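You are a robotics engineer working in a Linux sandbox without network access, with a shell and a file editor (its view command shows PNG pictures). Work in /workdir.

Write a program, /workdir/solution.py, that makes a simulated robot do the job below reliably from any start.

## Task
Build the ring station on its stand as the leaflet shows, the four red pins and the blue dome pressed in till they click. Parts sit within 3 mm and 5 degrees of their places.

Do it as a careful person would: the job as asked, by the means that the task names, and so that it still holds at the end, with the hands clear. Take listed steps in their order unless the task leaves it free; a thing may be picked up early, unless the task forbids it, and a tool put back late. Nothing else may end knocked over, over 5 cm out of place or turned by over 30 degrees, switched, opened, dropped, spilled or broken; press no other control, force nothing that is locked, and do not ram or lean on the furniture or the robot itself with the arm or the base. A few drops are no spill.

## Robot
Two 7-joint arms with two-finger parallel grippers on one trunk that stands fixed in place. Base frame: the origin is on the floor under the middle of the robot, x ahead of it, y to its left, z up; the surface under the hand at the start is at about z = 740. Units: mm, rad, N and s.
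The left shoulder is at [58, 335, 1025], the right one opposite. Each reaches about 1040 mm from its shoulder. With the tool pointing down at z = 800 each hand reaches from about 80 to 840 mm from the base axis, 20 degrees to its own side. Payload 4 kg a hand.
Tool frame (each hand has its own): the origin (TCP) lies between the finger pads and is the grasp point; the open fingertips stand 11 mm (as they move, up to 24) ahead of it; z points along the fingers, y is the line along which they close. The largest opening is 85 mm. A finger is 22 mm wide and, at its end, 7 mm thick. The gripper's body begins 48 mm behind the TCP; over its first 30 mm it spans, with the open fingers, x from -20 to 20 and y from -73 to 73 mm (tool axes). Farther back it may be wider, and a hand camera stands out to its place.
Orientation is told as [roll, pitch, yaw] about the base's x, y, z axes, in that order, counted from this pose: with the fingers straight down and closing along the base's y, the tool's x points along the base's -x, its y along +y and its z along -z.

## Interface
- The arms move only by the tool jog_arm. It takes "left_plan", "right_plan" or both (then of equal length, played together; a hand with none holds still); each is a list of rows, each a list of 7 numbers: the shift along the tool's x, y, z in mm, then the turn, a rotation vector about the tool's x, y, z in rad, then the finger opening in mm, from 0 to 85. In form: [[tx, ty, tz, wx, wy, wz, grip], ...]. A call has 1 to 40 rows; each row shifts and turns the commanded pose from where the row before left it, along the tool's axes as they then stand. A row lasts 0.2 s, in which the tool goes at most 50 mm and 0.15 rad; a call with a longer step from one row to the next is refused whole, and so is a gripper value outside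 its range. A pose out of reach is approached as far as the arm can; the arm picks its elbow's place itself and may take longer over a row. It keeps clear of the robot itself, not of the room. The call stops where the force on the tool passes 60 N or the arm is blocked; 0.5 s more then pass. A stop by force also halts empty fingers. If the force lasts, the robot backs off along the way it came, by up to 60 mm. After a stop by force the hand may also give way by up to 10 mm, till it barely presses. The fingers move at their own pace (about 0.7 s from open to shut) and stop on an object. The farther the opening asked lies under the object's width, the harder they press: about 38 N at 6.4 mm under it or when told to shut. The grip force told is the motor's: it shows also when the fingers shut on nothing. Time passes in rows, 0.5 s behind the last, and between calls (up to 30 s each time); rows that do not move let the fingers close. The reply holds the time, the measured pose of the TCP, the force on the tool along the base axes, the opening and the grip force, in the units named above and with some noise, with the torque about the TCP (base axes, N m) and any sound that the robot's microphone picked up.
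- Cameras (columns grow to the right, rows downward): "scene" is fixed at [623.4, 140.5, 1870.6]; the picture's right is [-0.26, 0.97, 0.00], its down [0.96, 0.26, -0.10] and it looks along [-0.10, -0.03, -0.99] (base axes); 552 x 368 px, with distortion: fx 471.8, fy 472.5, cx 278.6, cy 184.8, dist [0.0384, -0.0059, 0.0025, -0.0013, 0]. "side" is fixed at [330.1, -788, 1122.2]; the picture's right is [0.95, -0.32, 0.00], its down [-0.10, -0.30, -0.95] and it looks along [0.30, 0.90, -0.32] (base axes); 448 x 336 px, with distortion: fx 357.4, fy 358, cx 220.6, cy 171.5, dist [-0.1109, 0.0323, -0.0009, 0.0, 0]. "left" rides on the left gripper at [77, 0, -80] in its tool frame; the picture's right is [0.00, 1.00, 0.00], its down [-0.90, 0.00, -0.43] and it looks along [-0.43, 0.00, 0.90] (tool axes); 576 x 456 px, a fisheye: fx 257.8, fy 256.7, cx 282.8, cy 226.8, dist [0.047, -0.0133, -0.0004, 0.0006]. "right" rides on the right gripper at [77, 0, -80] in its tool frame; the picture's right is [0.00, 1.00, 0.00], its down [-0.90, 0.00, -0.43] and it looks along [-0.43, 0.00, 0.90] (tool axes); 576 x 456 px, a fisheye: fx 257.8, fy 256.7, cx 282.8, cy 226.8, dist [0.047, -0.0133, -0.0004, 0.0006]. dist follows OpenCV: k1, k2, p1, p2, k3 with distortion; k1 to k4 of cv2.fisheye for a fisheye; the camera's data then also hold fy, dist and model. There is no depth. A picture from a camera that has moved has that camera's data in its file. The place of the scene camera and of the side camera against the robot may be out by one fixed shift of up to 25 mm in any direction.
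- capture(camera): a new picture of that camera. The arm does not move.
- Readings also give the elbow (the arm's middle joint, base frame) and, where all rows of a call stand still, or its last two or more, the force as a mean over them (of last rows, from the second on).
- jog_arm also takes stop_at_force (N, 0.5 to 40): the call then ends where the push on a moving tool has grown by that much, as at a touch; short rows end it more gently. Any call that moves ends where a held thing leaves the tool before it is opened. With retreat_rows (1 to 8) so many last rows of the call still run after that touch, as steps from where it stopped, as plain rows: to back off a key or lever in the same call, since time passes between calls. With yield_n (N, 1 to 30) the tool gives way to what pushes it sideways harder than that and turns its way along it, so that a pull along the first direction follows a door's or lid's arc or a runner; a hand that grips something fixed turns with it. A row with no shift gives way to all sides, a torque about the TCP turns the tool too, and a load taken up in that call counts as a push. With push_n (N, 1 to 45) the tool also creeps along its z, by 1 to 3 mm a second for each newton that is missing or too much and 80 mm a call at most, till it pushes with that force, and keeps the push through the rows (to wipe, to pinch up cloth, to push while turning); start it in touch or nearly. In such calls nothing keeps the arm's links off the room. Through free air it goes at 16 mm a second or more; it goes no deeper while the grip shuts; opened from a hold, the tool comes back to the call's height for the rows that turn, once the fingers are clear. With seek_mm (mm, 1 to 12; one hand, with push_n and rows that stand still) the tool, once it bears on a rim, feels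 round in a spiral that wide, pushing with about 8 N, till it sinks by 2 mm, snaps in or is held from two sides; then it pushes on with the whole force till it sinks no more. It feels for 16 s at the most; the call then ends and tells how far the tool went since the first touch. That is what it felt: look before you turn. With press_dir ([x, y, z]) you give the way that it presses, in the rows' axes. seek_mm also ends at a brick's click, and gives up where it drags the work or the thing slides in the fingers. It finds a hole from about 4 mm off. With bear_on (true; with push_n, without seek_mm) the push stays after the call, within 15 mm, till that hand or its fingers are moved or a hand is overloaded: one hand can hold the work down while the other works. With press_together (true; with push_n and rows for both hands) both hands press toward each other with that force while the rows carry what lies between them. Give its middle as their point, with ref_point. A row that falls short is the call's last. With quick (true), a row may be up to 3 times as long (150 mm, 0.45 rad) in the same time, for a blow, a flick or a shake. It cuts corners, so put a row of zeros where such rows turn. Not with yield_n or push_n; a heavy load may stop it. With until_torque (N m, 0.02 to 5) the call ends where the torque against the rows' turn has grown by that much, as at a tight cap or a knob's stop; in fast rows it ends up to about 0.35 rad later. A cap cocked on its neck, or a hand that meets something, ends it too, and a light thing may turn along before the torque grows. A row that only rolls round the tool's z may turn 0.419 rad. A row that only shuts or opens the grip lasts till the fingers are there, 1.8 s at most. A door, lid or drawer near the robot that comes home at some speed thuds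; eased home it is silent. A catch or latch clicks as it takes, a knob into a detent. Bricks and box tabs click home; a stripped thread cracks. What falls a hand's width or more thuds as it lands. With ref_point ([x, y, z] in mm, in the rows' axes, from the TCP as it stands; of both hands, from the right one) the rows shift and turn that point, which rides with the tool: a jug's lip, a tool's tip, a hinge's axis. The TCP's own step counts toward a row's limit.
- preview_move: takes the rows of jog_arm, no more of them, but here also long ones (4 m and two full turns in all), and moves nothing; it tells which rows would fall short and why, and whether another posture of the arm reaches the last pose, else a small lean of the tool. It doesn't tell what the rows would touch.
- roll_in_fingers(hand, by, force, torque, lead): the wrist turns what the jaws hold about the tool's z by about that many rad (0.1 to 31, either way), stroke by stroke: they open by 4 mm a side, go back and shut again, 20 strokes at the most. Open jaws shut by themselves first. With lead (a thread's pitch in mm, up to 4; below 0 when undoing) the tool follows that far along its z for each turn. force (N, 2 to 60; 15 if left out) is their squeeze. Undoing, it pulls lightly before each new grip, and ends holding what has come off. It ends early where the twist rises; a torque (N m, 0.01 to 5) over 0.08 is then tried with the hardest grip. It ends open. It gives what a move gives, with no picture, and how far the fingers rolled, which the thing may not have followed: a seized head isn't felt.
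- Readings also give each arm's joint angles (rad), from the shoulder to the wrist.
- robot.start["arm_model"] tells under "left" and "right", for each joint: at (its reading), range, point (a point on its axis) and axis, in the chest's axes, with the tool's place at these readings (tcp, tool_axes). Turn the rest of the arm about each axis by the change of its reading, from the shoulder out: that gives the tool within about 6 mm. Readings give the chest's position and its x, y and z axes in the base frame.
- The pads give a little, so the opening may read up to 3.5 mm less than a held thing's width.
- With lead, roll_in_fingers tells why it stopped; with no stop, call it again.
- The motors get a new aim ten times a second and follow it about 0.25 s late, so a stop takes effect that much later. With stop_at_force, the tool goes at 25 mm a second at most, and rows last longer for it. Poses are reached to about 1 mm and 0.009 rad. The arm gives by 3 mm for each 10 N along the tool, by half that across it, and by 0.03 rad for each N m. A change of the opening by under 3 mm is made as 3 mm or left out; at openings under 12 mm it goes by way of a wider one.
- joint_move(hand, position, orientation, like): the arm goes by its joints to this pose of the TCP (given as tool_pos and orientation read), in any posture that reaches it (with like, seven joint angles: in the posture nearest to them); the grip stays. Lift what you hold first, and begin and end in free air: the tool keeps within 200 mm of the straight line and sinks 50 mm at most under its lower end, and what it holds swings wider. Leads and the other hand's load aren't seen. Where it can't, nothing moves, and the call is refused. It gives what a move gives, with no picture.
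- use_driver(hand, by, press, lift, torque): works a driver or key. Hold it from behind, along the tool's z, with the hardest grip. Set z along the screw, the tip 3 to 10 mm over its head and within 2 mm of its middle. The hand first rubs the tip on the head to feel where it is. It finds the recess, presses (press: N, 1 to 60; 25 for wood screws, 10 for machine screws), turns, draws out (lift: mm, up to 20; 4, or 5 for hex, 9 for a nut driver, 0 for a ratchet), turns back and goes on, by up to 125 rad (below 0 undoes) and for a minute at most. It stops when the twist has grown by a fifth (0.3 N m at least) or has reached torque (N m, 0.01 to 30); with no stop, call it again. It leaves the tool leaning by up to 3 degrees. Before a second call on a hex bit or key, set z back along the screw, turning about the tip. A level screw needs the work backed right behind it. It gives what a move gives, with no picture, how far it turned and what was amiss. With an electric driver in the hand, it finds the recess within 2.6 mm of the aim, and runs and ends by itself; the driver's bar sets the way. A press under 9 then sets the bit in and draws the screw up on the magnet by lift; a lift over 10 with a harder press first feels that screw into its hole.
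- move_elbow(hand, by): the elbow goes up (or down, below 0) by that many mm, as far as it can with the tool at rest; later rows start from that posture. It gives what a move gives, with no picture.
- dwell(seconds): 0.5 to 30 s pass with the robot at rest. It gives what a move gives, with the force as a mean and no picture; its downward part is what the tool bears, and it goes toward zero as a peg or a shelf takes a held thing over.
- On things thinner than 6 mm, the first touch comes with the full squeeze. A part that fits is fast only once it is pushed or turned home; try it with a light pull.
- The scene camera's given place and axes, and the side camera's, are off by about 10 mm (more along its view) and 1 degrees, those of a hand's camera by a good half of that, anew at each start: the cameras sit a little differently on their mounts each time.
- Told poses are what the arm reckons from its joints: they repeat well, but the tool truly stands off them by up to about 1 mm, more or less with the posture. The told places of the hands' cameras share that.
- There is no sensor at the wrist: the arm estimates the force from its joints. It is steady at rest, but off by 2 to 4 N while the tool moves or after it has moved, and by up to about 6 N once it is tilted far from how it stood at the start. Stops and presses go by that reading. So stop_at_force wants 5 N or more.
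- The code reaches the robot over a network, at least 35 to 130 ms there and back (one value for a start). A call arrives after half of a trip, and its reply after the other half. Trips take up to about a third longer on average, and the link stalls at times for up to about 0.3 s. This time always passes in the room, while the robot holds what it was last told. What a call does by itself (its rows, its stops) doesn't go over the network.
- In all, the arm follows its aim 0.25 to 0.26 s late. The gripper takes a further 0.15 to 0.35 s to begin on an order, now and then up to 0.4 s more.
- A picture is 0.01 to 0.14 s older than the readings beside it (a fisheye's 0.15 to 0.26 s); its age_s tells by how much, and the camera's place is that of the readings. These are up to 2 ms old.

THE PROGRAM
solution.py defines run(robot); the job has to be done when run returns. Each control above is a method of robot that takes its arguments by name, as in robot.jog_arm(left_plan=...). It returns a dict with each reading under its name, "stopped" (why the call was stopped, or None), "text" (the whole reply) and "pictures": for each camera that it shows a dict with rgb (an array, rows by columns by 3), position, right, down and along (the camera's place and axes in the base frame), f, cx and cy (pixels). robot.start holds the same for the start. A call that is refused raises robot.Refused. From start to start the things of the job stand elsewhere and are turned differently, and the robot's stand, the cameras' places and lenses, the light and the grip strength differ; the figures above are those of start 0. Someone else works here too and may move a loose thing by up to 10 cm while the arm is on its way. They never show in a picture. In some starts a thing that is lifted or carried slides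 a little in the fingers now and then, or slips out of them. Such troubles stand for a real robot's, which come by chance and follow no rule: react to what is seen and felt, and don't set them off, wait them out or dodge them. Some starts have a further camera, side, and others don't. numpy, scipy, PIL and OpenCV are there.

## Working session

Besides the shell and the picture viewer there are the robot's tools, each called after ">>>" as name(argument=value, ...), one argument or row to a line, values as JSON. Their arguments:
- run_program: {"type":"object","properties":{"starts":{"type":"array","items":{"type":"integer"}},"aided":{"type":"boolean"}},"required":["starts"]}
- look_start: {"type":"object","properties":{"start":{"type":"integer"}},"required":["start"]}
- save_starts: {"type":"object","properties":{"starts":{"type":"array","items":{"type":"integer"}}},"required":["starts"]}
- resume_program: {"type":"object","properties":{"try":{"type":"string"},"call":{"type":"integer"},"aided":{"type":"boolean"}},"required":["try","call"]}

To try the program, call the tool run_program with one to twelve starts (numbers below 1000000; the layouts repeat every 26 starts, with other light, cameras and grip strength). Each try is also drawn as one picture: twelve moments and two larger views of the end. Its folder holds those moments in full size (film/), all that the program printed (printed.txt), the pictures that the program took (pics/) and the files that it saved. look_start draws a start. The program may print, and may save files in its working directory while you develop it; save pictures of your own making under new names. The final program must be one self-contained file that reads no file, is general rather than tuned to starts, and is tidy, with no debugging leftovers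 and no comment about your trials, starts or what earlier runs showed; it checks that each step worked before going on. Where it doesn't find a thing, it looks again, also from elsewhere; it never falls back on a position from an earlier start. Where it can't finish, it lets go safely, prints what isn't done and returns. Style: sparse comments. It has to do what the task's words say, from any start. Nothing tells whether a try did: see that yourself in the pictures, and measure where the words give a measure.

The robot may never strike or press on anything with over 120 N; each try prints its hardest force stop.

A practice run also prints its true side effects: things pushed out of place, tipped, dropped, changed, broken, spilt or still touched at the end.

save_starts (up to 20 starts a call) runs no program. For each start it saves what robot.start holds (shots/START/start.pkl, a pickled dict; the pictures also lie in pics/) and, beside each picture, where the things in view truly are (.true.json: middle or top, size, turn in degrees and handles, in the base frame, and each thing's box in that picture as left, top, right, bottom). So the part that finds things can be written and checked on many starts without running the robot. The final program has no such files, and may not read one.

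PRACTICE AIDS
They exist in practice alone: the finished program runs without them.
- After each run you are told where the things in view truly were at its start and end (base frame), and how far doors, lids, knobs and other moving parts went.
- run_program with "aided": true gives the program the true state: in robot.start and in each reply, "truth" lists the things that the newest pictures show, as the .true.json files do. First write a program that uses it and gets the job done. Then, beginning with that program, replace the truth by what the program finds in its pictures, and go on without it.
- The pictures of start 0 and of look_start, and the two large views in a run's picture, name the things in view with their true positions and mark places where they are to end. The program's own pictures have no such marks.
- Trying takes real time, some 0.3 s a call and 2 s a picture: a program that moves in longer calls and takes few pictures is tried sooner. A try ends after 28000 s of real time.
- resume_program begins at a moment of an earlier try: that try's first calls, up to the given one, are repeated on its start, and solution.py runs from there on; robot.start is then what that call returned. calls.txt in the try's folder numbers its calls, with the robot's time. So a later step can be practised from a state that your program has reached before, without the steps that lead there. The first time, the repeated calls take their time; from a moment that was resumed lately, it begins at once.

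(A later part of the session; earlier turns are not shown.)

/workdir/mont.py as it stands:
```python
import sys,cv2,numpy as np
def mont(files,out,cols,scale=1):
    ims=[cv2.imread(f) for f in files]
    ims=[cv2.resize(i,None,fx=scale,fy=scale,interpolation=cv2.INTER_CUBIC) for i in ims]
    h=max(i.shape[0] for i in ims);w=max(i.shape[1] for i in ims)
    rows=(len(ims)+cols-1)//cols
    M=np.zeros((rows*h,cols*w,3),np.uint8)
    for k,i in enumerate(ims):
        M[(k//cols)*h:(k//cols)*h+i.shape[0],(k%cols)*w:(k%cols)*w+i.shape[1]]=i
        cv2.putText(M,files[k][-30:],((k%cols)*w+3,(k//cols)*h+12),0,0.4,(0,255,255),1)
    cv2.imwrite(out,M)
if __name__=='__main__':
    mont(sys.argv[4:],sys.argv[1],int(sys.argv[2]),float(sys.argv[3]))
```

```bash
cd /workdir/runs/006*; cat printed.txt | grep -v -E "force:|torque|opening" | cut -c1-900 | head -90
```

```text
{'stopped': None, 'text': 'right hand would fall short: row 6, 7, 8, 9, 10 (row 6: joint 4 at its end (1 is at the shoulder); short by 9.0 mm and 0.0 rad; no clear posture reaches the last pose from here)', 'right hand would fall short': 'row 6, 7, 8, 9, 10 (row 6: joint 4 at its end (1 is at the shoulder); short by 9.0 mm and 0.0 rad; no clear posture reaches the last pose from here)', 'pictures': {}}
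{'stopped': None, 'text': 'every row is in reach', 'every row is in reach': '', 'pictures': {}}
{'stopped': None, 'text': 'every row is in reach', 'every row is in reach': '', 'pictures': {}}
t: 5.5
right_tool_pos: [732.0, -149.3, 957.2]
right_orientation: [0.002, -0.005, 0.0]
right_joint angles: [0.258, 1.241, -0.785, 0.021, 0.778, 1.88, 2.868]
right_elbow: [445.2, -234.9, 1164.9]
right hand out of reach, approached as far as the arm can: row 6 (row 6: joint 4 at its end (1 is at the shoulder); short by 8.0 mm and 0.0 rad)
right joints allow a turn about the tool's z of: [5.76, -0.175]
stopped= None ['stopped', 'text', 't', 'right hand out of reach, approached as far as the arm can', "right joints allow a turn about the tool's z of", 'chest position', 'chest axes', 'pictures']

t: 9.3
right_tool_pos: [500.2, -99.5, 899.6]
right_orientation: [-0.004, 0.0, -0.001]
right_joint angles: [-0.037, 0.778, -0.927, 1.527, 0.658, 1.173, 2.124]
right_elbow: [350.9, -348.0, 1328.0]
right joints allow a turn about the tool's z of: [6.283, -1.222]
stopped= None ['stopped', 'text', 't', "right joints allow a turn about the tool's z of", 'chest position', 'chest axes', 'pictures']

t: 11.5
right_tool_pos: [500.2, -99.3, 899.4]
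right_orientation: [0.002, -0.003, 0.997]
right_joint angles: [-0.119, 0.887, -1.15, 1.529, 0.829, 1.274, 2.997]
right_elbow: [379.1, -377.0, 1294.9]
right joints allow a turn about the tool's z of: [6.283, -0.175]
stopped= None ['stopped', 'text', 't', "right joints allow a turn about the tool's z of", 'chest position', 'chest axes', 'pictures']

t: 13.4
right_tool_pos: [500.0, -99.4, 899.2]
right_orientation: [-0.002, 0.0, 1.405]
right_joint angles: [-0.072, 1.503, -2.046, 1.531, 1.518, 2.047, 3.06]
right_elbow: [477.1, -374.8, 1058.9]
right hand out of reach, approached as far as the arm can: row 4 (row 4: joint 6, 7 at its end (1 is at the shoulder); short by 0.0 mm and 0.087 rad)
right joints allow a turn about the tool's z of: [6.283, 0.0]
stopped= None ['stopped', 'text', 't', 'right hand out of reach, approached as far as the arm can', "right joints allow a turn about the tool's z of", 'chest position', 'chest axes', 'pictures']

t: 14.2
right_tool_pos: [499.3, -100.1, 899.4]
right_orientation: [-0.003, 0.0, 1.403]
right_joint angles: [-0.073, 1.503, -2.047, 1.534, 1.517, 2.047, 3.056]
right_elbow: [477.1, -374.8, 1058.9]
right hand out of reach, approached as far as the arm can: row 1 (row 1: joint 6, 7 at its end (1 is at the shoulder); short by 1.0 mm and 0.122 rad)
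right joints allow a turn about the tool's z of: [6.283, 0.0]
stopped= None ['stopped', 'text', 't', 'right hand out of reach, approached as far as the arm can', "right joints allow a turn about the tool's z of", 'chest position', 'chest axes', 'pictures']

t: 15.1
right_tool_pos: [498.0, -99.3, 899.3]
right_orientation: [-0.003, 0.0, 1.412]
right_joint angles: [-0.073, 1.503, -2.046, 1.538, 1.513, 2.047, 3.06]
right_elbow: [477.1, -374.8, 1058.9]
right hand out of reach, approached as far as the arm can: row 1 (row 1: joint 6, 7 at its end (1 is at the shoulder); short by 1.0 mm and 0.122 rad)
right joints allow a turn about the tool's z of: [6.283, 0.0]
stopped= None ['stopped', 'text', 't', 'right hand out of reach, approached as far as the arm can', "right joints allow a turn about the tool's z of", 'chest position', 'chest axes', 'pictures']

t: 15.9
right_tool_pos: [498.0, -99.4, 899.3]
right_orientation: [-0.001, 0.0, 1.412]
right_joint angles: [-0.073, 1.503, -2.046, 1.538, 1.515, 2.047, 3.06]
right_elbow: [477.1, -374.8, 1058.9]
right hand out of reach, approached as far as the arm can: row 1 (row 1: joint 6, 7 at its end (1 is at the shoulder); short by 1.0 mm and 0.122 rad)
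right joints allow a turn about the tool's z of: [6.283, 0.0]
stopped= None ['stopped', 'text', 't', 'right hand out of reach, approached as far as the arm can', "right joints allow a turn about the tool's z of", 'chest position', 'chest axes', 'pictures']

t: 18.4
right_tool_pos: [600.6, -199.5, 900.5]
right_orientation: [0.002, -0.004, 0.299]
right_joint angles: [-0.305, 1.091, -1.344, 1.288, 1.047, 1.504, 2.527]
right_elbow: [410.1, -451.0, 1223.9]
stopped= None ['stopped', 'text', 't', 'chest position', 'chest axes', 'pictures']

t: 27.4
right_tool_pos: [600.1, -199.6, 900.3]
right_orientation: [0.002, 0.002, 2.998]
right_joint angles: [0.305, 0.702, 0.126, 1.319, -0.087, 1.124, -0.312]
right_elbow: [321.0, -254.0, 1346.0]
stopped= None ['stopped', 'text', 't', 'chest position', 'chest axes', 'pictures']

t: 28.5
right_tool_pos: [600.1, -199.8, 900.2]
right_orientation: [0.002, 0.002, 3.0]
right_joint angles: [0.304, 0.702, 0.126, 1.319, -0.087, 1.124, -0.312]
right_elbow: [321.0, -254.0, 1346.0]
stopped= None ['stopped', 'text', 't', 'chest position', 'chest axes', 'pictures']

t: 30.1
right_tool_pos: [600.5, -0.0, 849.6]
right_orientation: [0.007, 0.002, 2.999]
right_joint angles: [0.6, 0.942, 0.126, 0.997, -0.101, 1.211, -0.634]
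right_elbow: [344.0, -142.0, 1271.0]
```

View /workdir/v/b.png

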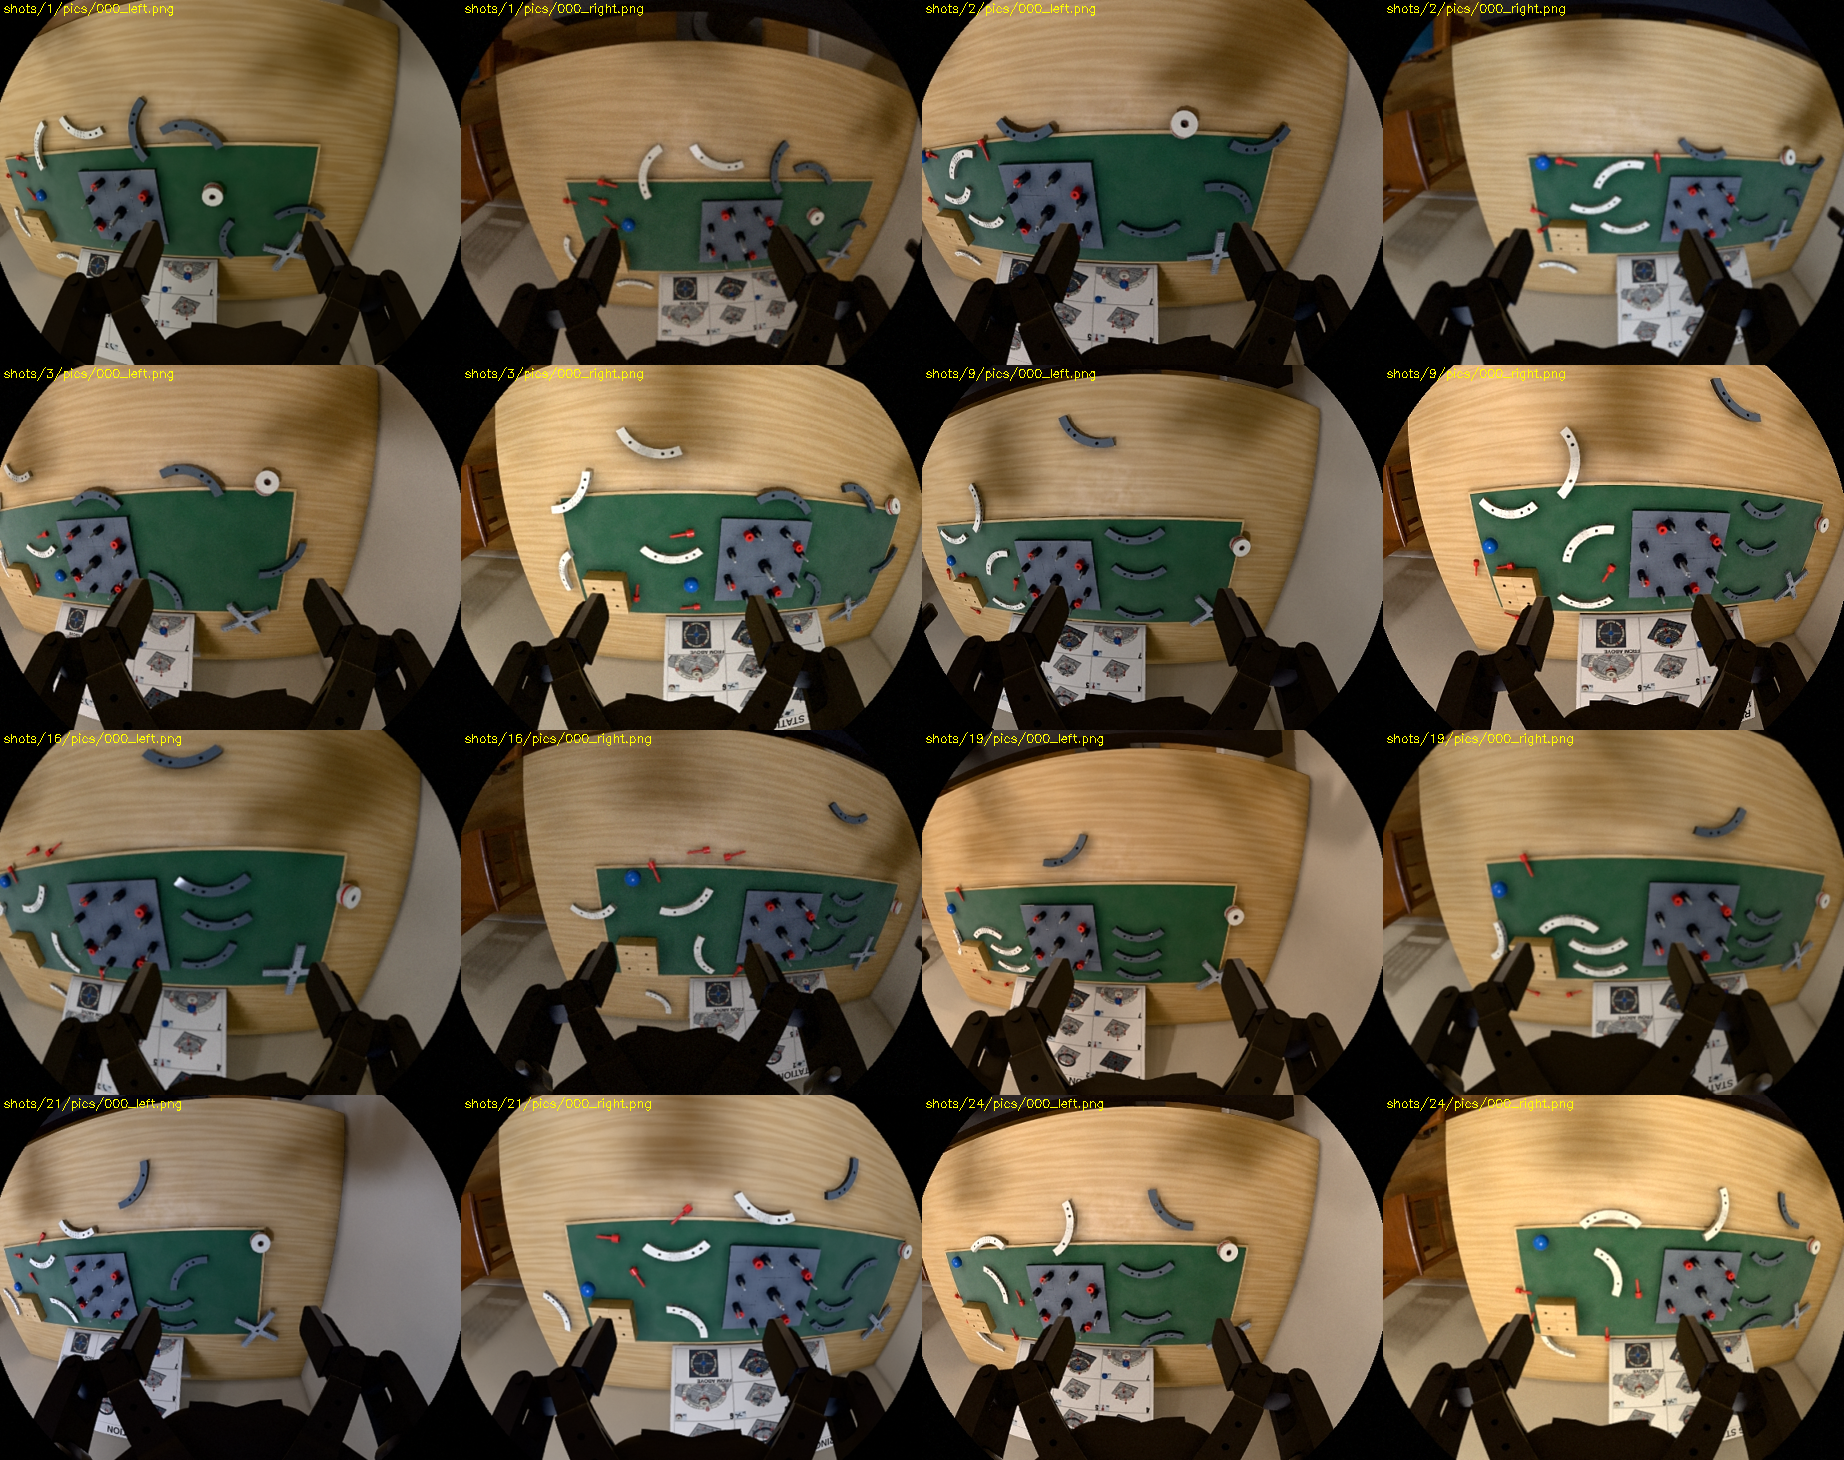

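```bash
cd /workdir; mkdir -p src; cat > src/a_base.py <<'E'
"""Builds the ring station: grey ring, white ring, pins, spoke cross, drum, dome."""
import itertools

import cv2
import numpy as np
from scipy.optimize import least_squares
from scipy.spatial.transform import Rotation

X, Y, Z = np.eye(3)
DOWN = np.diag([-1.0, 1.0, -1.0])
TURN = 2 * np.pi


class Trouble(Exception):
    """A step did not work."""


# ---------------------------------------------------------------- poses

def unit(v):
    v = np.asarray(v, float)
    return v / np.maximum(np.linalg.norm(v, axis=-1, keepdims=True), 1e-12)


def rot(v):
    return cv2.Rodrigues(np.asarray(v, float))[0]


def rotvec(R):
    return Rotation.from_matrix(R).as_rotvec()


def pose(p=(0, 0, 0), R=np.eye(3)):
    T = np.eye(4)
    T[:3, :3], T[:3, 3] = R, p
    return T


def spin(v):
    return pose(R=rot(v))


def inv(T):
    return pose(-T[:3, :3].T @ T[:3, 3], T[:3, :3].T)


def carry(T, points):
    return np.asarray(points, float) @ T[:3, :3].T + T[:3, 3]


def nudged(T, d):
    """T shifted by d[:3] and turned by d[3:] about its origin, in the outer axes."""
    return pose(T[:3, 3] + d[:3], rot(d[3:6]) @ T[:3, :3])


def offset(A, B):
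    return np.r_[B[:3, 3] - A[:3, 3], rotvec(B[:3, :3] @ A[:3, :3].T)]


def raised(T, dz):
    return pose(dz * Z) @ T


def heading(v):
    return np.arctan2(v[1], v[0])


def wrap(a, period=TURN):
    return (a + period / 2) % period - period / 2


def polar(radius, angle, z=0.0):
    radius, angle, z = np.broadcast_arrays(radius, angle, z)
    return np.stack([radius * np.cos(angle), radius * np.sin(angle), z], -1).astype(float)


def hand_pose(p, yaw=0.0, lean=(0, 0, 0)):
    return pose(p, rot(lean) @ rot(yaw * Z) @ DOWN)


E
cat > src/b_arm.py <<'E'
# ---------------------------------------------------------------- arms

class Chain:
    """Kinematics of one arm."""

    def __init__(self, model, chest):
        self.at = np.array(model["at"])
        self.limit = np.array(model["range"])
        self.point = np.array(model["point"]) + chest
        self.axis = unit(model["axis"])
        self.tool = pose(np.array(model["tcp"]) + chest, np.array(model["tool_axes"]).T)
        self.shoulder, elbow, wrist = self.point[[1, 3, 5]]
        self.span = np.linalg.norm(elbow - self.shoulder) + np.linalg.norm(wrist - elbow)
        self.wrist = carry(inv(self.tool), wrist)

    def forward(self, q):
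        R, t, axes, points = np.eye(3), np.zeros(3), [], []
        for axis, point, angle in zip(self.axis, self.point, q - self.at):
            axes.append(R @ axis)
            points.append(R @ point + t)
            step = rot(axes[-1] * angle)
            R, t = step @ R, step @ (t - points[-1]) + points[-1]
        T = pose(t, R) @ self.tool
        return T, np.vstack([np.cross(axes, T[:3, 3] - np.array(points)).T, np.transpose(axes)])

    def slack(self, T):
        """How much farther the wrist could go from the shoulder."""
        return self.span - np.linalg.norm(carry(T, self.wrist) - self.shoulder)

    def solve(self, T, swivel):
        q = np.array([0, 0.8, swivel, 1.2, 0, 1.1, 0])
        q[0] = heading(carry(T, self.wrist) - self.shoulder) * self.axis[0, 2]
        now, J = self.forward(q)
        q[6] = offset(now, T)[3:] @ J[3:, 6]
        free, weight = [0, 1, 3, 4, 5, 6], np.array([1, 1, 1, 200, 200, 200])
        for _ in range(40):
            now, J = self.forward(q)
            miss = offset(now, T) * weight
            if np.abs(miss).max() < 0.1:
                return wrap(q)
            J = J[:, free] * weight[:, None]
            step = np.linalg.solve(J.T @ J + 20 * np.eye(6), J.T @ miss)
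            q[free] += step / max(1, np.abs(step).max() / 0.4)
            q[3] = max(q[3], 0.1)
        return None

    def posture(self, T):
        """Joint angles for T with the elbow high and room left in every joint."""
        if self.slack(T) < 4:
            return None
        for swivel in (0, -0.35, 0.35, -0.7):
            q = self.solve(T, swivel)
            if q is not None and (q > self.limit[:, 0] + 0.12).all() \
                    and (q < self.limit[:, 1] - 0.12).all() and abs(q[6]) < 2.8:
                return q
        return None


class Arm:
    def __init__(self, robot, side):
        self.robot, self.side = robot, side
        self.sign = 1 if side == "left" else -1
        start = robot.start
        self.chain = Chain(start["arm_model"][side], np.array(start["chest position"]))
        self.mount = np.eye(4)
        self.grip = 85.0
        self.read(start)
        self.aim = self.at.copy()

    def read(self, reply):
        def value(name):
            return np.array(reply[f"{self.side}_{name}"], float)
        turn = Rotation.from_euler("xyz", value("orientation")).as_matrix()
        self.at = pose(value("tool_pos"), turn @ DOWN)
        self.force, self.q = value("contact_force"), value("joint angles")
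        self.opening, self.squeeze = float(value("opening")), float(value("gripper_force"))
        self.text = reply["text"]

    def jog(self, rows, **options):
        reply = self.robot.jog_arm(**{self.side + "_plan": rows}, **options)
        self.read(reply)
        return reply

    def line(self, T, step=40.0, rest=0, **options):
        """Straight move; returns False if it was stopped or fell short."""
        d = offset(self.aim, T)
        turn = self.aim[:3, :3].T @ d[3:]
        n = int(max(1, np.ceil(np.linalg.norm(d[:3]) / step), np.ceil(np.linalg.norm(turn) / 0.12)))
        n = min(n, 40 - rest)
        rows = [[*((self.aim[:3, :3] @ rot(turn * i / n)).T @ d[:3] / n), *(turn / n), self.grip]
                for i in range(n)] + [[0] * 6 + [self.grip]] * rest
        reply = self.jog(np.array(rows, float).tolist(), **options)
        if reply["stopped"] or "out of reach" in self.text:
            along = unit(d[:3])
            gone = (self.at[:3, 3] - self.aim[:3, 3]) @ along
            self.aim = nudged(self.aim, np.r_[along * gone, d[3:] * gone / max(np.linalg.norm(d[:3]), 1e-6)])
            if np.abs(offset(self.aim, self.at) / [3, 3, 3, 0.02, 0.02, 0.02]).max() > 1:
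                self.aim = self.at.copy()
            return False
        self.aim = T.copy()
        return True

    def shift(self, v, **options):
        return self.line(pose(v) @ self.aim, **options)

    def swing(self, T):
        """Move through free air by the joints."""
        q = self.chain.posture(T)
        if q is None:
            raise Trouble("out of reach")
        angles = Rotation.from_matrix(T[:3, :3] @ DOWN).as_euler("xyz")
        try:
            self.read(self.robot.joint_move(hand=self.side, position=T[:3, 3].tolist(),
                                            orientation=angles.tolist(), like=q.tolist()))
        except self.robot.Refused as why:
            raise Trouble(f"move refused: {why}")
        self.aim = T.copy()
        if np.linalg.norm(offset(T, self.at)[:3]) > 6:
            self.aim = self.at.copy()
            raise Trouble("move stopped")

    def fingers(self, opening):
        self.grip = float(np.clip(opening, 0, 85))
        self.jog([[0.0] * 6 + [self.grip]] * 2)

    def pause(self, seconds=0.5):
        self.read(self.robot.dwell(seconds=seconds))


E
cat > src/dev.py <<'E'
import pickle
def savepic(shots,a,name,extra=None):
    r=a.robot.capture(camera=a.side);p=r['pictures'][a.side]
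    shots[name]=dict(pic=p,at=a.at.copy(),aim=a.aim.copy(),side=a.side,opening=a.opening,q=a.q,truth=r.get('truth'),extra=extra)
    cv2.imwrite(name+'.png',p['rgb'][...,::-1])
E
cat src/a_base.py src/b_arm.py src/dev.py > solution.py; cat >> solution.py <<'E'
def run(robot):
    import time
    L=Arm(robot,'left');A=Arm(robot,'right');shots={}
    def t(): return A.text.split('\n')[0]
    L.swing(hand_pose([350,450,1000],-1.5));print(L.text.split('\n')[0],L.q)
    A.swing(hand_pose([560,-50,950],0));print(t(),A.q)
    k=0
    def view(p,yaw,lean=(0,0,0),name=None,sw=True):
        nonlocal k
        T=hand_pose(p,yaw,lean)
        try:
            if sw: A.swing(T)
            else: A.line(T)
        except Trouble as e: print('fail',e,p,yaw);return
        a=A.at.copy();tt=t();A.pause()
        savepic(shots,A,name or 's%02d'%k);k+=1
        print(name or k-1,tt,np.round(offset(T,a),3),np.round(offset(T,A.at),3),A.q)
    for yaw in [0,-0.9,-1.8,-2.7,-3.6,-4.5]:
        view([623,-50,880],yaw)
    view([623,-50,880],-4.5,(0,-0.5,0));view([623,-50,880],-3.14,(0,-0.5,0));view([623,-50,880],-1.57,(0,-0.5,0));view([623,-50,880],0,(0,-0.5,0))
    view([600,-50,880],0,(0,-0.75,0))
    view([600,-80,845],0,(0,-0.75,0),'low0',False)
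    view([600,-20,845],0,(0,-0.75,0),'low1',False)
    view([650,-50,855],0,(0,-0.75,0),'low2',False)
    view([650,-50,855],0,(0,0,0),'top0',False)
    view([600,-50,850],0,(0,0,0),'top1',False)
    view([680,-80,850],0,(0,0,0),'top2',False)
    view([603,-240,850],0,name='w0',sw=False)
    view([660,-240,795],0,name='w1',sw=False)
    view([603,-240,795],0,name='w2',sw=False)
    view([603,-240,795],-1.57,name='w3',sw=False)
    view([603,-240,830],-0,name='w4',sw=False)
    view([640,-220,810],-0,(0,-0.6,0),name='w5',sw=False)
    view([715,-390,850],0,name='b0',sw=False)
    view([715,-390,810],0,name='b1',sw=False)
    view([715,-390,850],0,name='b2',sw=False)
    view([488,-23,850],0,name='g0',sw=False)
    view([488,-23,790],0,name='g1',sw=False)
    view([470,-23,790],-1.57,name='g2',sw=False)
    # small corrections
    A.line(hand_pose([450,-150,850],-1.57))
    for d in [0.2,0.2,0.2,0.5,-0.2,-0.2,-0.2,-0.5,1,-1]:
        A.shift([d,d,0]);a=A.at.copy();A.pause();print(d,np.round(A.aim[:3,3],2),a[:3,3],A.at[:3,3],np.round(offset(A.aim,A.at)[3:],4))
    for i in range(3):
        p=robot.capture(camera='right')['pictures']['right'];print(p['position'],p['right'],p['along'])
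    pickle.dump(shots,open('shots.pkl','wb'))
E
```

```text
(no output)
```

>>> run_program(
  starts=[3],
)

```text
start 3: the program ran to its end; ended at 151 s after 113 calls; force stops 0; side effects: none; picture: runs/007_start3/film.png
truly, at the start (base frame, mm): grey curved beam middle [631.0, 358.0, 755.0], turned -49.0 degrees; white curved beam middle [479.0, -429.0, 756.0], turned -53.0 degrees; grey curved beam middle [488.0, -23.0, 755.0], turned 82.0 degrees; white curved beam middle [603.0, -240.0, 756.0], turned -92.0 degrees; grey curved beam middle [702.0, 109.0, 755.0], turned 30.0 degrees; white curved beam middle [397.0, -278.0, 747.0], turned -112.0 degrees; grey curved beam middle [461.0, 178.0, 752.0], turned 69.0 degrees; white curved beam middle [652.0, -489.0, 752.0], turned 161.0 degrees; spoke cross middle [798.0, 285.0, 754.0], turned 35.0 degrees; striped drum middle [470.0, 308.0, 759.0], turned 162.0 degrees; red pin middle [744.0, -201.0, 756.0], turned -171.0 degrees; red pin middle [702.0, -320.0, 756.0], turned 78.0 degrees; red pin middle [764.0, -423.0, 756.0], turned 140.0 degrees; red pin middle [562.0, -219.0, 756.0], turned -169.0 degrees; blue dome middle [678.0, -199.0, 760.0], turned -137.0 degrees; project board middle [628.0, -50.0, 762.0], turned -90.0 degrees
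truly, at the end (base frame, mm): grey curved beam middle [631.0, 358.0, 755.0], turned -49.0 degrees; white curved beam middle [479.0, -429.0, 756.0], turned -53.0 degrees; grey curved beam middle [488.0, -23.0, 755.0], turned 82.0 degrees; white curved beam middle [603.0, -240.0, 756.0], turned -92.0 degrees; grey curved beam middle [702.0, 109.0, 755.0], turned 30.0 degrees; white curved beam middle [397.0, -278.0, 747.0], turned -112.0 degrees; grey curved beam middle [461.0, 178.0, 752.0], turned 69.0 degrees; white curved beam middle [652.0, -489.0, 752.0], turned 161.0 degrees; spoke cross middle [798.0, 285.0, 754.0], turned 35.0 degrees; striped drum middle [470.0, 308.0, 759.0], turned 162.0 degrees; red pin middle [744.0, -201.0, 756.0], turned -171.0 degrees; red pin middle [702.0, -320.0, 756.0], turned 78.0 degrees; red pin middle [764.0, -423.0, 756.0], turned 140.0 degrees; red pin middle [562.0, -219.0, 756.0], turned -169.0 degrees; blue dome middle [678.0, -199.0, 760.0], turned -137.0 degrees; ring stand middle [623.0, -50.0, 788.0], turned -90.0 degrees
.     0.002 -0.001] [-0.1    0.    -0.4   -0.     0.002 -0.001] [-0.016  0.864 -0.319  1.433  0.311  0.895  1.178]
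w4 t: 104.0 [-0.2   -0.3   -0.3    0.002 -0.004  0.004] [-0.3   -0.1   -0.4    0.002 -0.004  0.002] [-0.218  0.909 -0.728  1.405  0.642  1.066  2.515]
w5 t: 107.8 [ 0.    -0.7    0.     0.003  0.005  0.002] [ 0.    -0.7    0.1    0.002  0.003  0.002] [ 0.717  0.801  0.684  1.965  1.213 -0.302  1.513]
b0 t: 112.8 [ 0.6   -0.3    1.     0.002  0.002 -0.005] [ 0.5   -0.2    0.8    0.002  0.002 -0.003] [ 0.192  1.103  0.864  0.86   2.384 -1.428  0.426]
b1 t: 115.0 [ 0.2    0.2    0.2    0.002  0.004 -0.003] [ 0.3   -0.1    0.7    0.002  0.002 -0.003] [ 0.199  1.147  0.85   0.908  2.363 -1.351  0.449]
b2 t: 117.0 [ 0.     0.     0.1    0.002  0.002 -0.005] [ 0.2    0.2    0.3    0.002  0.002 -0.003] [ 0.194  1.103  0.866  0.864  2.384 -1.426  0.426]
g0 t: 121.0 [ 0.5    0.5    0.3   -0.002 -0.002 -0.005] [ 0.8    0.2    0.3    0.002  0.002 -0.004] [ 1.133  0.866  0.942  1.517  2.396 -1.148 -0.047]
g1 t: 123.3 [ 1.4    0.2    0.9    0.002  0.002 -0.006] [ 1.2    0.3    1.1    0.002  0.002 -0.004] [ 1.103  0.949  0.878  1.559  2.323 -1.033  0.003]
g2 t: 128.1 [ 0.6    0.4    0.5   -0.002 -0.    -0.001] [ 0.7    0.4    0.6   -0.002 -0.     0.001] [ 1.264  1.08   1.183  1.623  2.077 -1.204 -1.403]
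0.2 [ 450.2 -149.8  850. ] [ 450.7 -148.7  850.6] [ 450.7 -148.7  850.6] [-0.002 -0.     0.001]
0.2 [ 450.4 -149.6  850. ] [ 450.7 -148.7  850.6] [ 450.7 -148.7  850.6] [-0.002 -0.     0.001]
0.2 [ 450.6 -149.4  850. ] [ 451.5 -148.3  850.3] [ 451.3 -148.2  850.4] [-0.002 -0.     0.001]
0.5 [ 451.1 -148.9  850. ] [ 452.4 -147.8  850.4] [ 452.3 -147.8  850.3] [-0.002 -0.     0.001]
-0.2 [ 450.9 -149.1  850. ] [ 452.3 -147.8  850.3] [ 452.3 -147.8  850.3] [-0.002 -0.     0.001]
-0.2 [ 450.7 -149.3  850. ] [ 451.  -148.1  850.3] [ 451.2 -148.1  850.3] [-0.002 -0.     0.001]
-0.2 [ 450.5 -149.5  850. ] [ 451.1 -148.1  850.3] [ 451.1 -148.1  850.3] [-0.002 -0.     0.001]
-0.5 [ 450. -150.  850.] [ 450.5 -148.5  850.4] [ 450.7 -148.6  850.2] [-0.002 -0.     0.001]
1 [ 451. -149.  850.] [ 451.9 -148.2  850.1] [ 451.8 -148.2  850.1] [-0.002 -0.     0.001]
-1 [ 450. -150.  850.] [ 450.8 -148.5  850.1] [ 450.9 -148.5  850.1] [-0.002 -0.     0.001]
[450.  -71.2 929.8] [ 1.0e+00  4.0e-04 -1.4e-03] [-0.0011 -0.4325 -0.9017]
[450.  -71.2 929.8] [ 1.0e+00  4.0e-04 -1.4e-03] [-0.0011 -0.4325 -0.9017]
[450.  -71.2 929.8] [ 1.0e+00  4.0e-04 -1.4e-03] [-0.0011 -0.4325 -0.9017]
```

```bash
cd /workdir/runs/007*; python3 ../../mont.py ../../v/a.png 3 1 low?.png top?.png w[1235].png b1.png g1.png
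```

```text
(no output)
```

View /workdir/v/a.png

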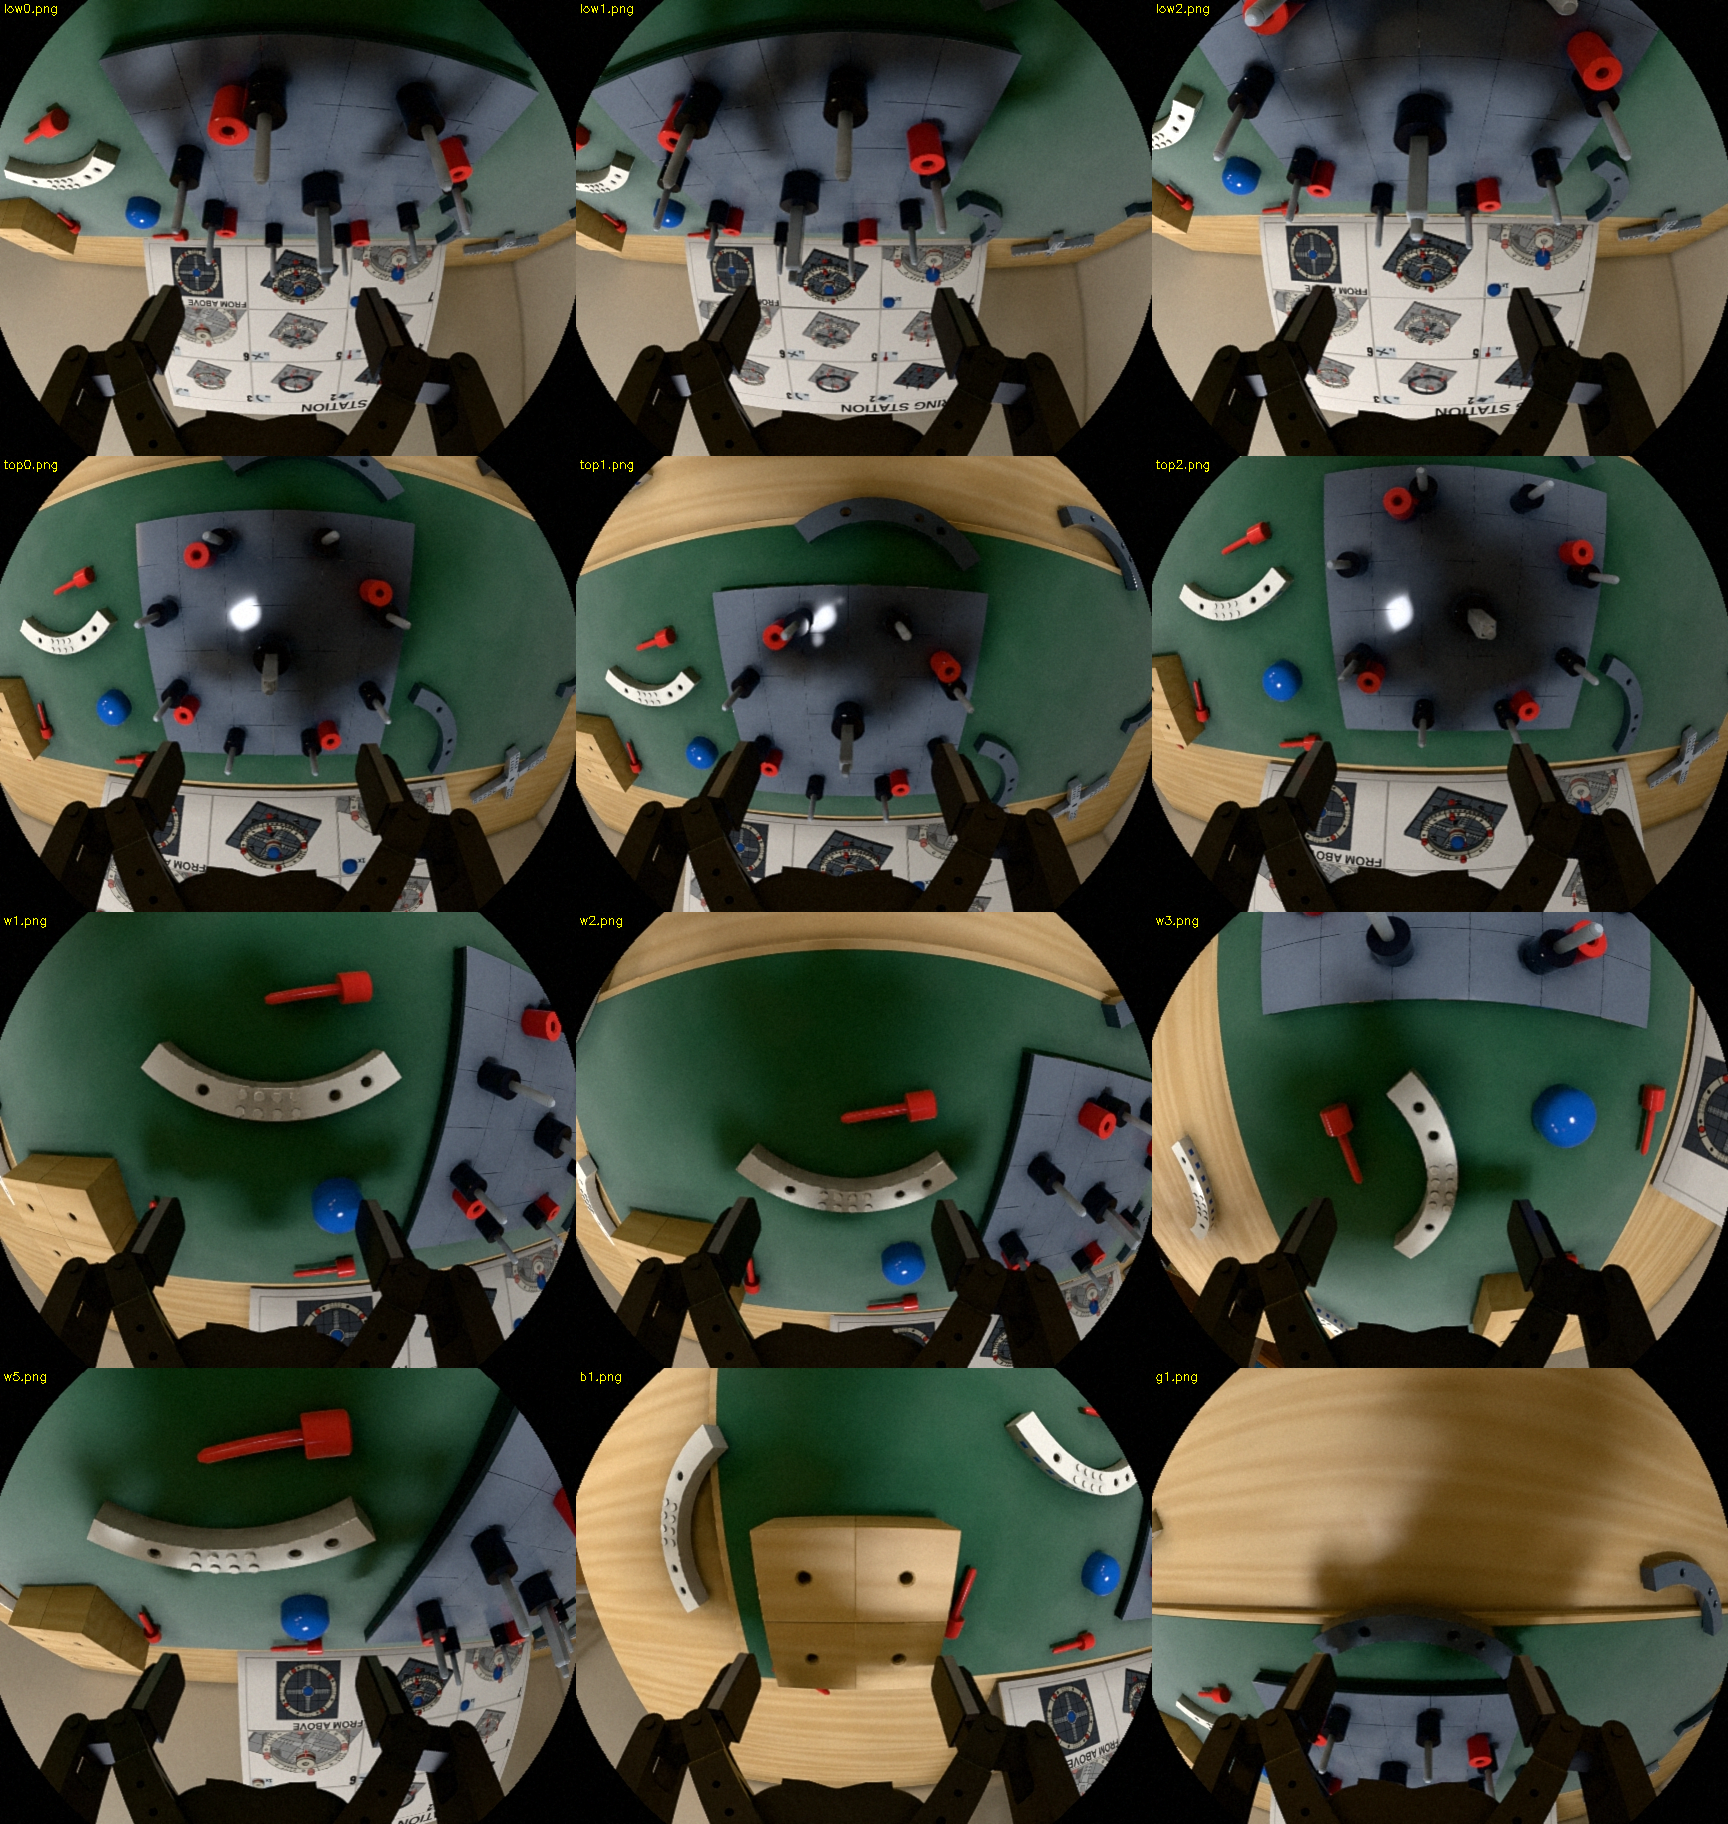

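```bash
cd /workdir/runs/007*; head -16 printed.txt | cut -c1-220; python3 - <<'E'
import cv2,numpy as np
def cr(f,x0,y0,w,h,s=4,g=0.7):
    i=cv2.imread(f)[y0:y0+h,x0:x0+w]
    i=(255*(i/255.)**g).astype(np.uint8)
    return cv2.resize(i,None,fx=s,fy=s,interpolation=cv2.INTER_CUBIC)
a=np.hstack([cr('low1.png',200,50,200,150),cr('low2.png',170,90,200,150)])
b=np.hstack([cr('w5.png',180,40,200,150),cr('w1.png',210,90,200,150)])
cv2.imwrite('../../v/a.png',np.vstack([a,b]))
E
```

```text
t: 12.3 [-0.339  0.07   0.061  1.946 -0.005  1.126 -1.236]
t: 15.8 [ 0.499  0.7   -0.024  1.152  0.019  1.288  2.621]
0 t: 17.1 [ 0.7   -0.2    0.1   -0.002 -0.     0.002] [ 0.3   -0.2    0.3   -0.002 -0.002  0.002] [ 0.447  0.901 -0.031  0.983  0.03   1.258  2.667]
1 t: 21.7 [ 0.3   -0.5    0.     0.     0.003  0.003] [ 0.3   -0.4    0.1    0.     0.003  0.003] [ 0.45   0.904 -0.017  0.977  0.014  1.264  1.778]
2 t: 26.3 [0.    0.1   0.2   0.003 0.002 0.001] [0.    0.1   0.1   0.003 0.002 0.003] [ 0.454  0.902 -0.01   0.981  0.005  1.26   0.881]
3 t: 30.9 [ 0.3   -0.3    0.1    0.003  0.001 -0.002] [ 0.3   -0.3    0.1    0.003  0.001 -0.002] [ 0.459  0.901  0.007  0.983 -0.009  1.26  -0.012]
4 t: 35.5 [ 0.5   -0.1    0.2    0.004 -0.002  0.002] [ 0.5   -0.2    0.2    0.004 -0.002  0.002] [ 0.459  0.899  0.003  0.986 -0.005  1.255 -0.913]
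5 t: 40.2 [ 0.     0.1    0.2    0.    -0.002  0.006] [ 0.1    0.     0.3    0.    -0.002 -0.003] [ 0.464  0.899  0.01   0.986 -0.009  1.255 -1.817]
6 t: 44.3 [ 0.3    0.1    0.2   -0.005  0.002 -0.002] [ 0.3    0.2   -0.1   -0.006  0.002 -0.002] [ 0.581  0.672 -0.021  1.599  0.597  0.531 -2.421]
7 t: 50.4 [ 0.3    0.1    0.2   -0.001 -0.003 -0.004] [ 0.2    0.     0.    -0.001 -0.003 -0.004] [ 0.606  0.668  0.019  1.607  0.562  0.508 -1.042]
8 t: 56.9 [ 0.    -0.4   -0.1   -0.002 -0.001  0.001] [ 0.1   -0.3    0.     0.    -0.001  0.001] [ 0.579  0.668 -0.019  1.606  0.599  0.518  0.506]
9 t: 63.3 [ 0.2   -0.3   -0.1    0.002 -0.003  0.003] [ 0.2   -0.3    0.1    0.002 -0.003  0.001] [ 0.56   0.668 -0.049  1.609  0.635  0.522  2.049]
10 t: 68.4 [-0.5    0.    -0.2    0.001 -0.     0.001] [-0.5    0.2   -0.3    0.001 -0.     0.001] [0.71  0.637 0.01  1.89  1.576 0.45  1.007]
low0 t: 70.6 [-0.2   -0.4   -0.1    0.001 -0.     0.001] [ 0.    -0.2    0.4    0.001 -0.     0.001] [0.653 0.688 0.009 1.97  1.908 0.445 0.695]
low1 t: 73.6 [ 1.    -0.7    0.8    0.001 -0.     0.001] [ 1.    -0.8    0.7    0.001 -0.     0.001] [0.759 0.735 0.012 1.836 1.623 0.476 0.909]
low2 t: 76.6 [-0.8    0.5    0.5    0.    -0.     0.002] [-0.7    0.3    0.6    0.001 -0.     0.001] [0.654 0.742 0.03  1.765 1.583 0.4   1.052]
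```

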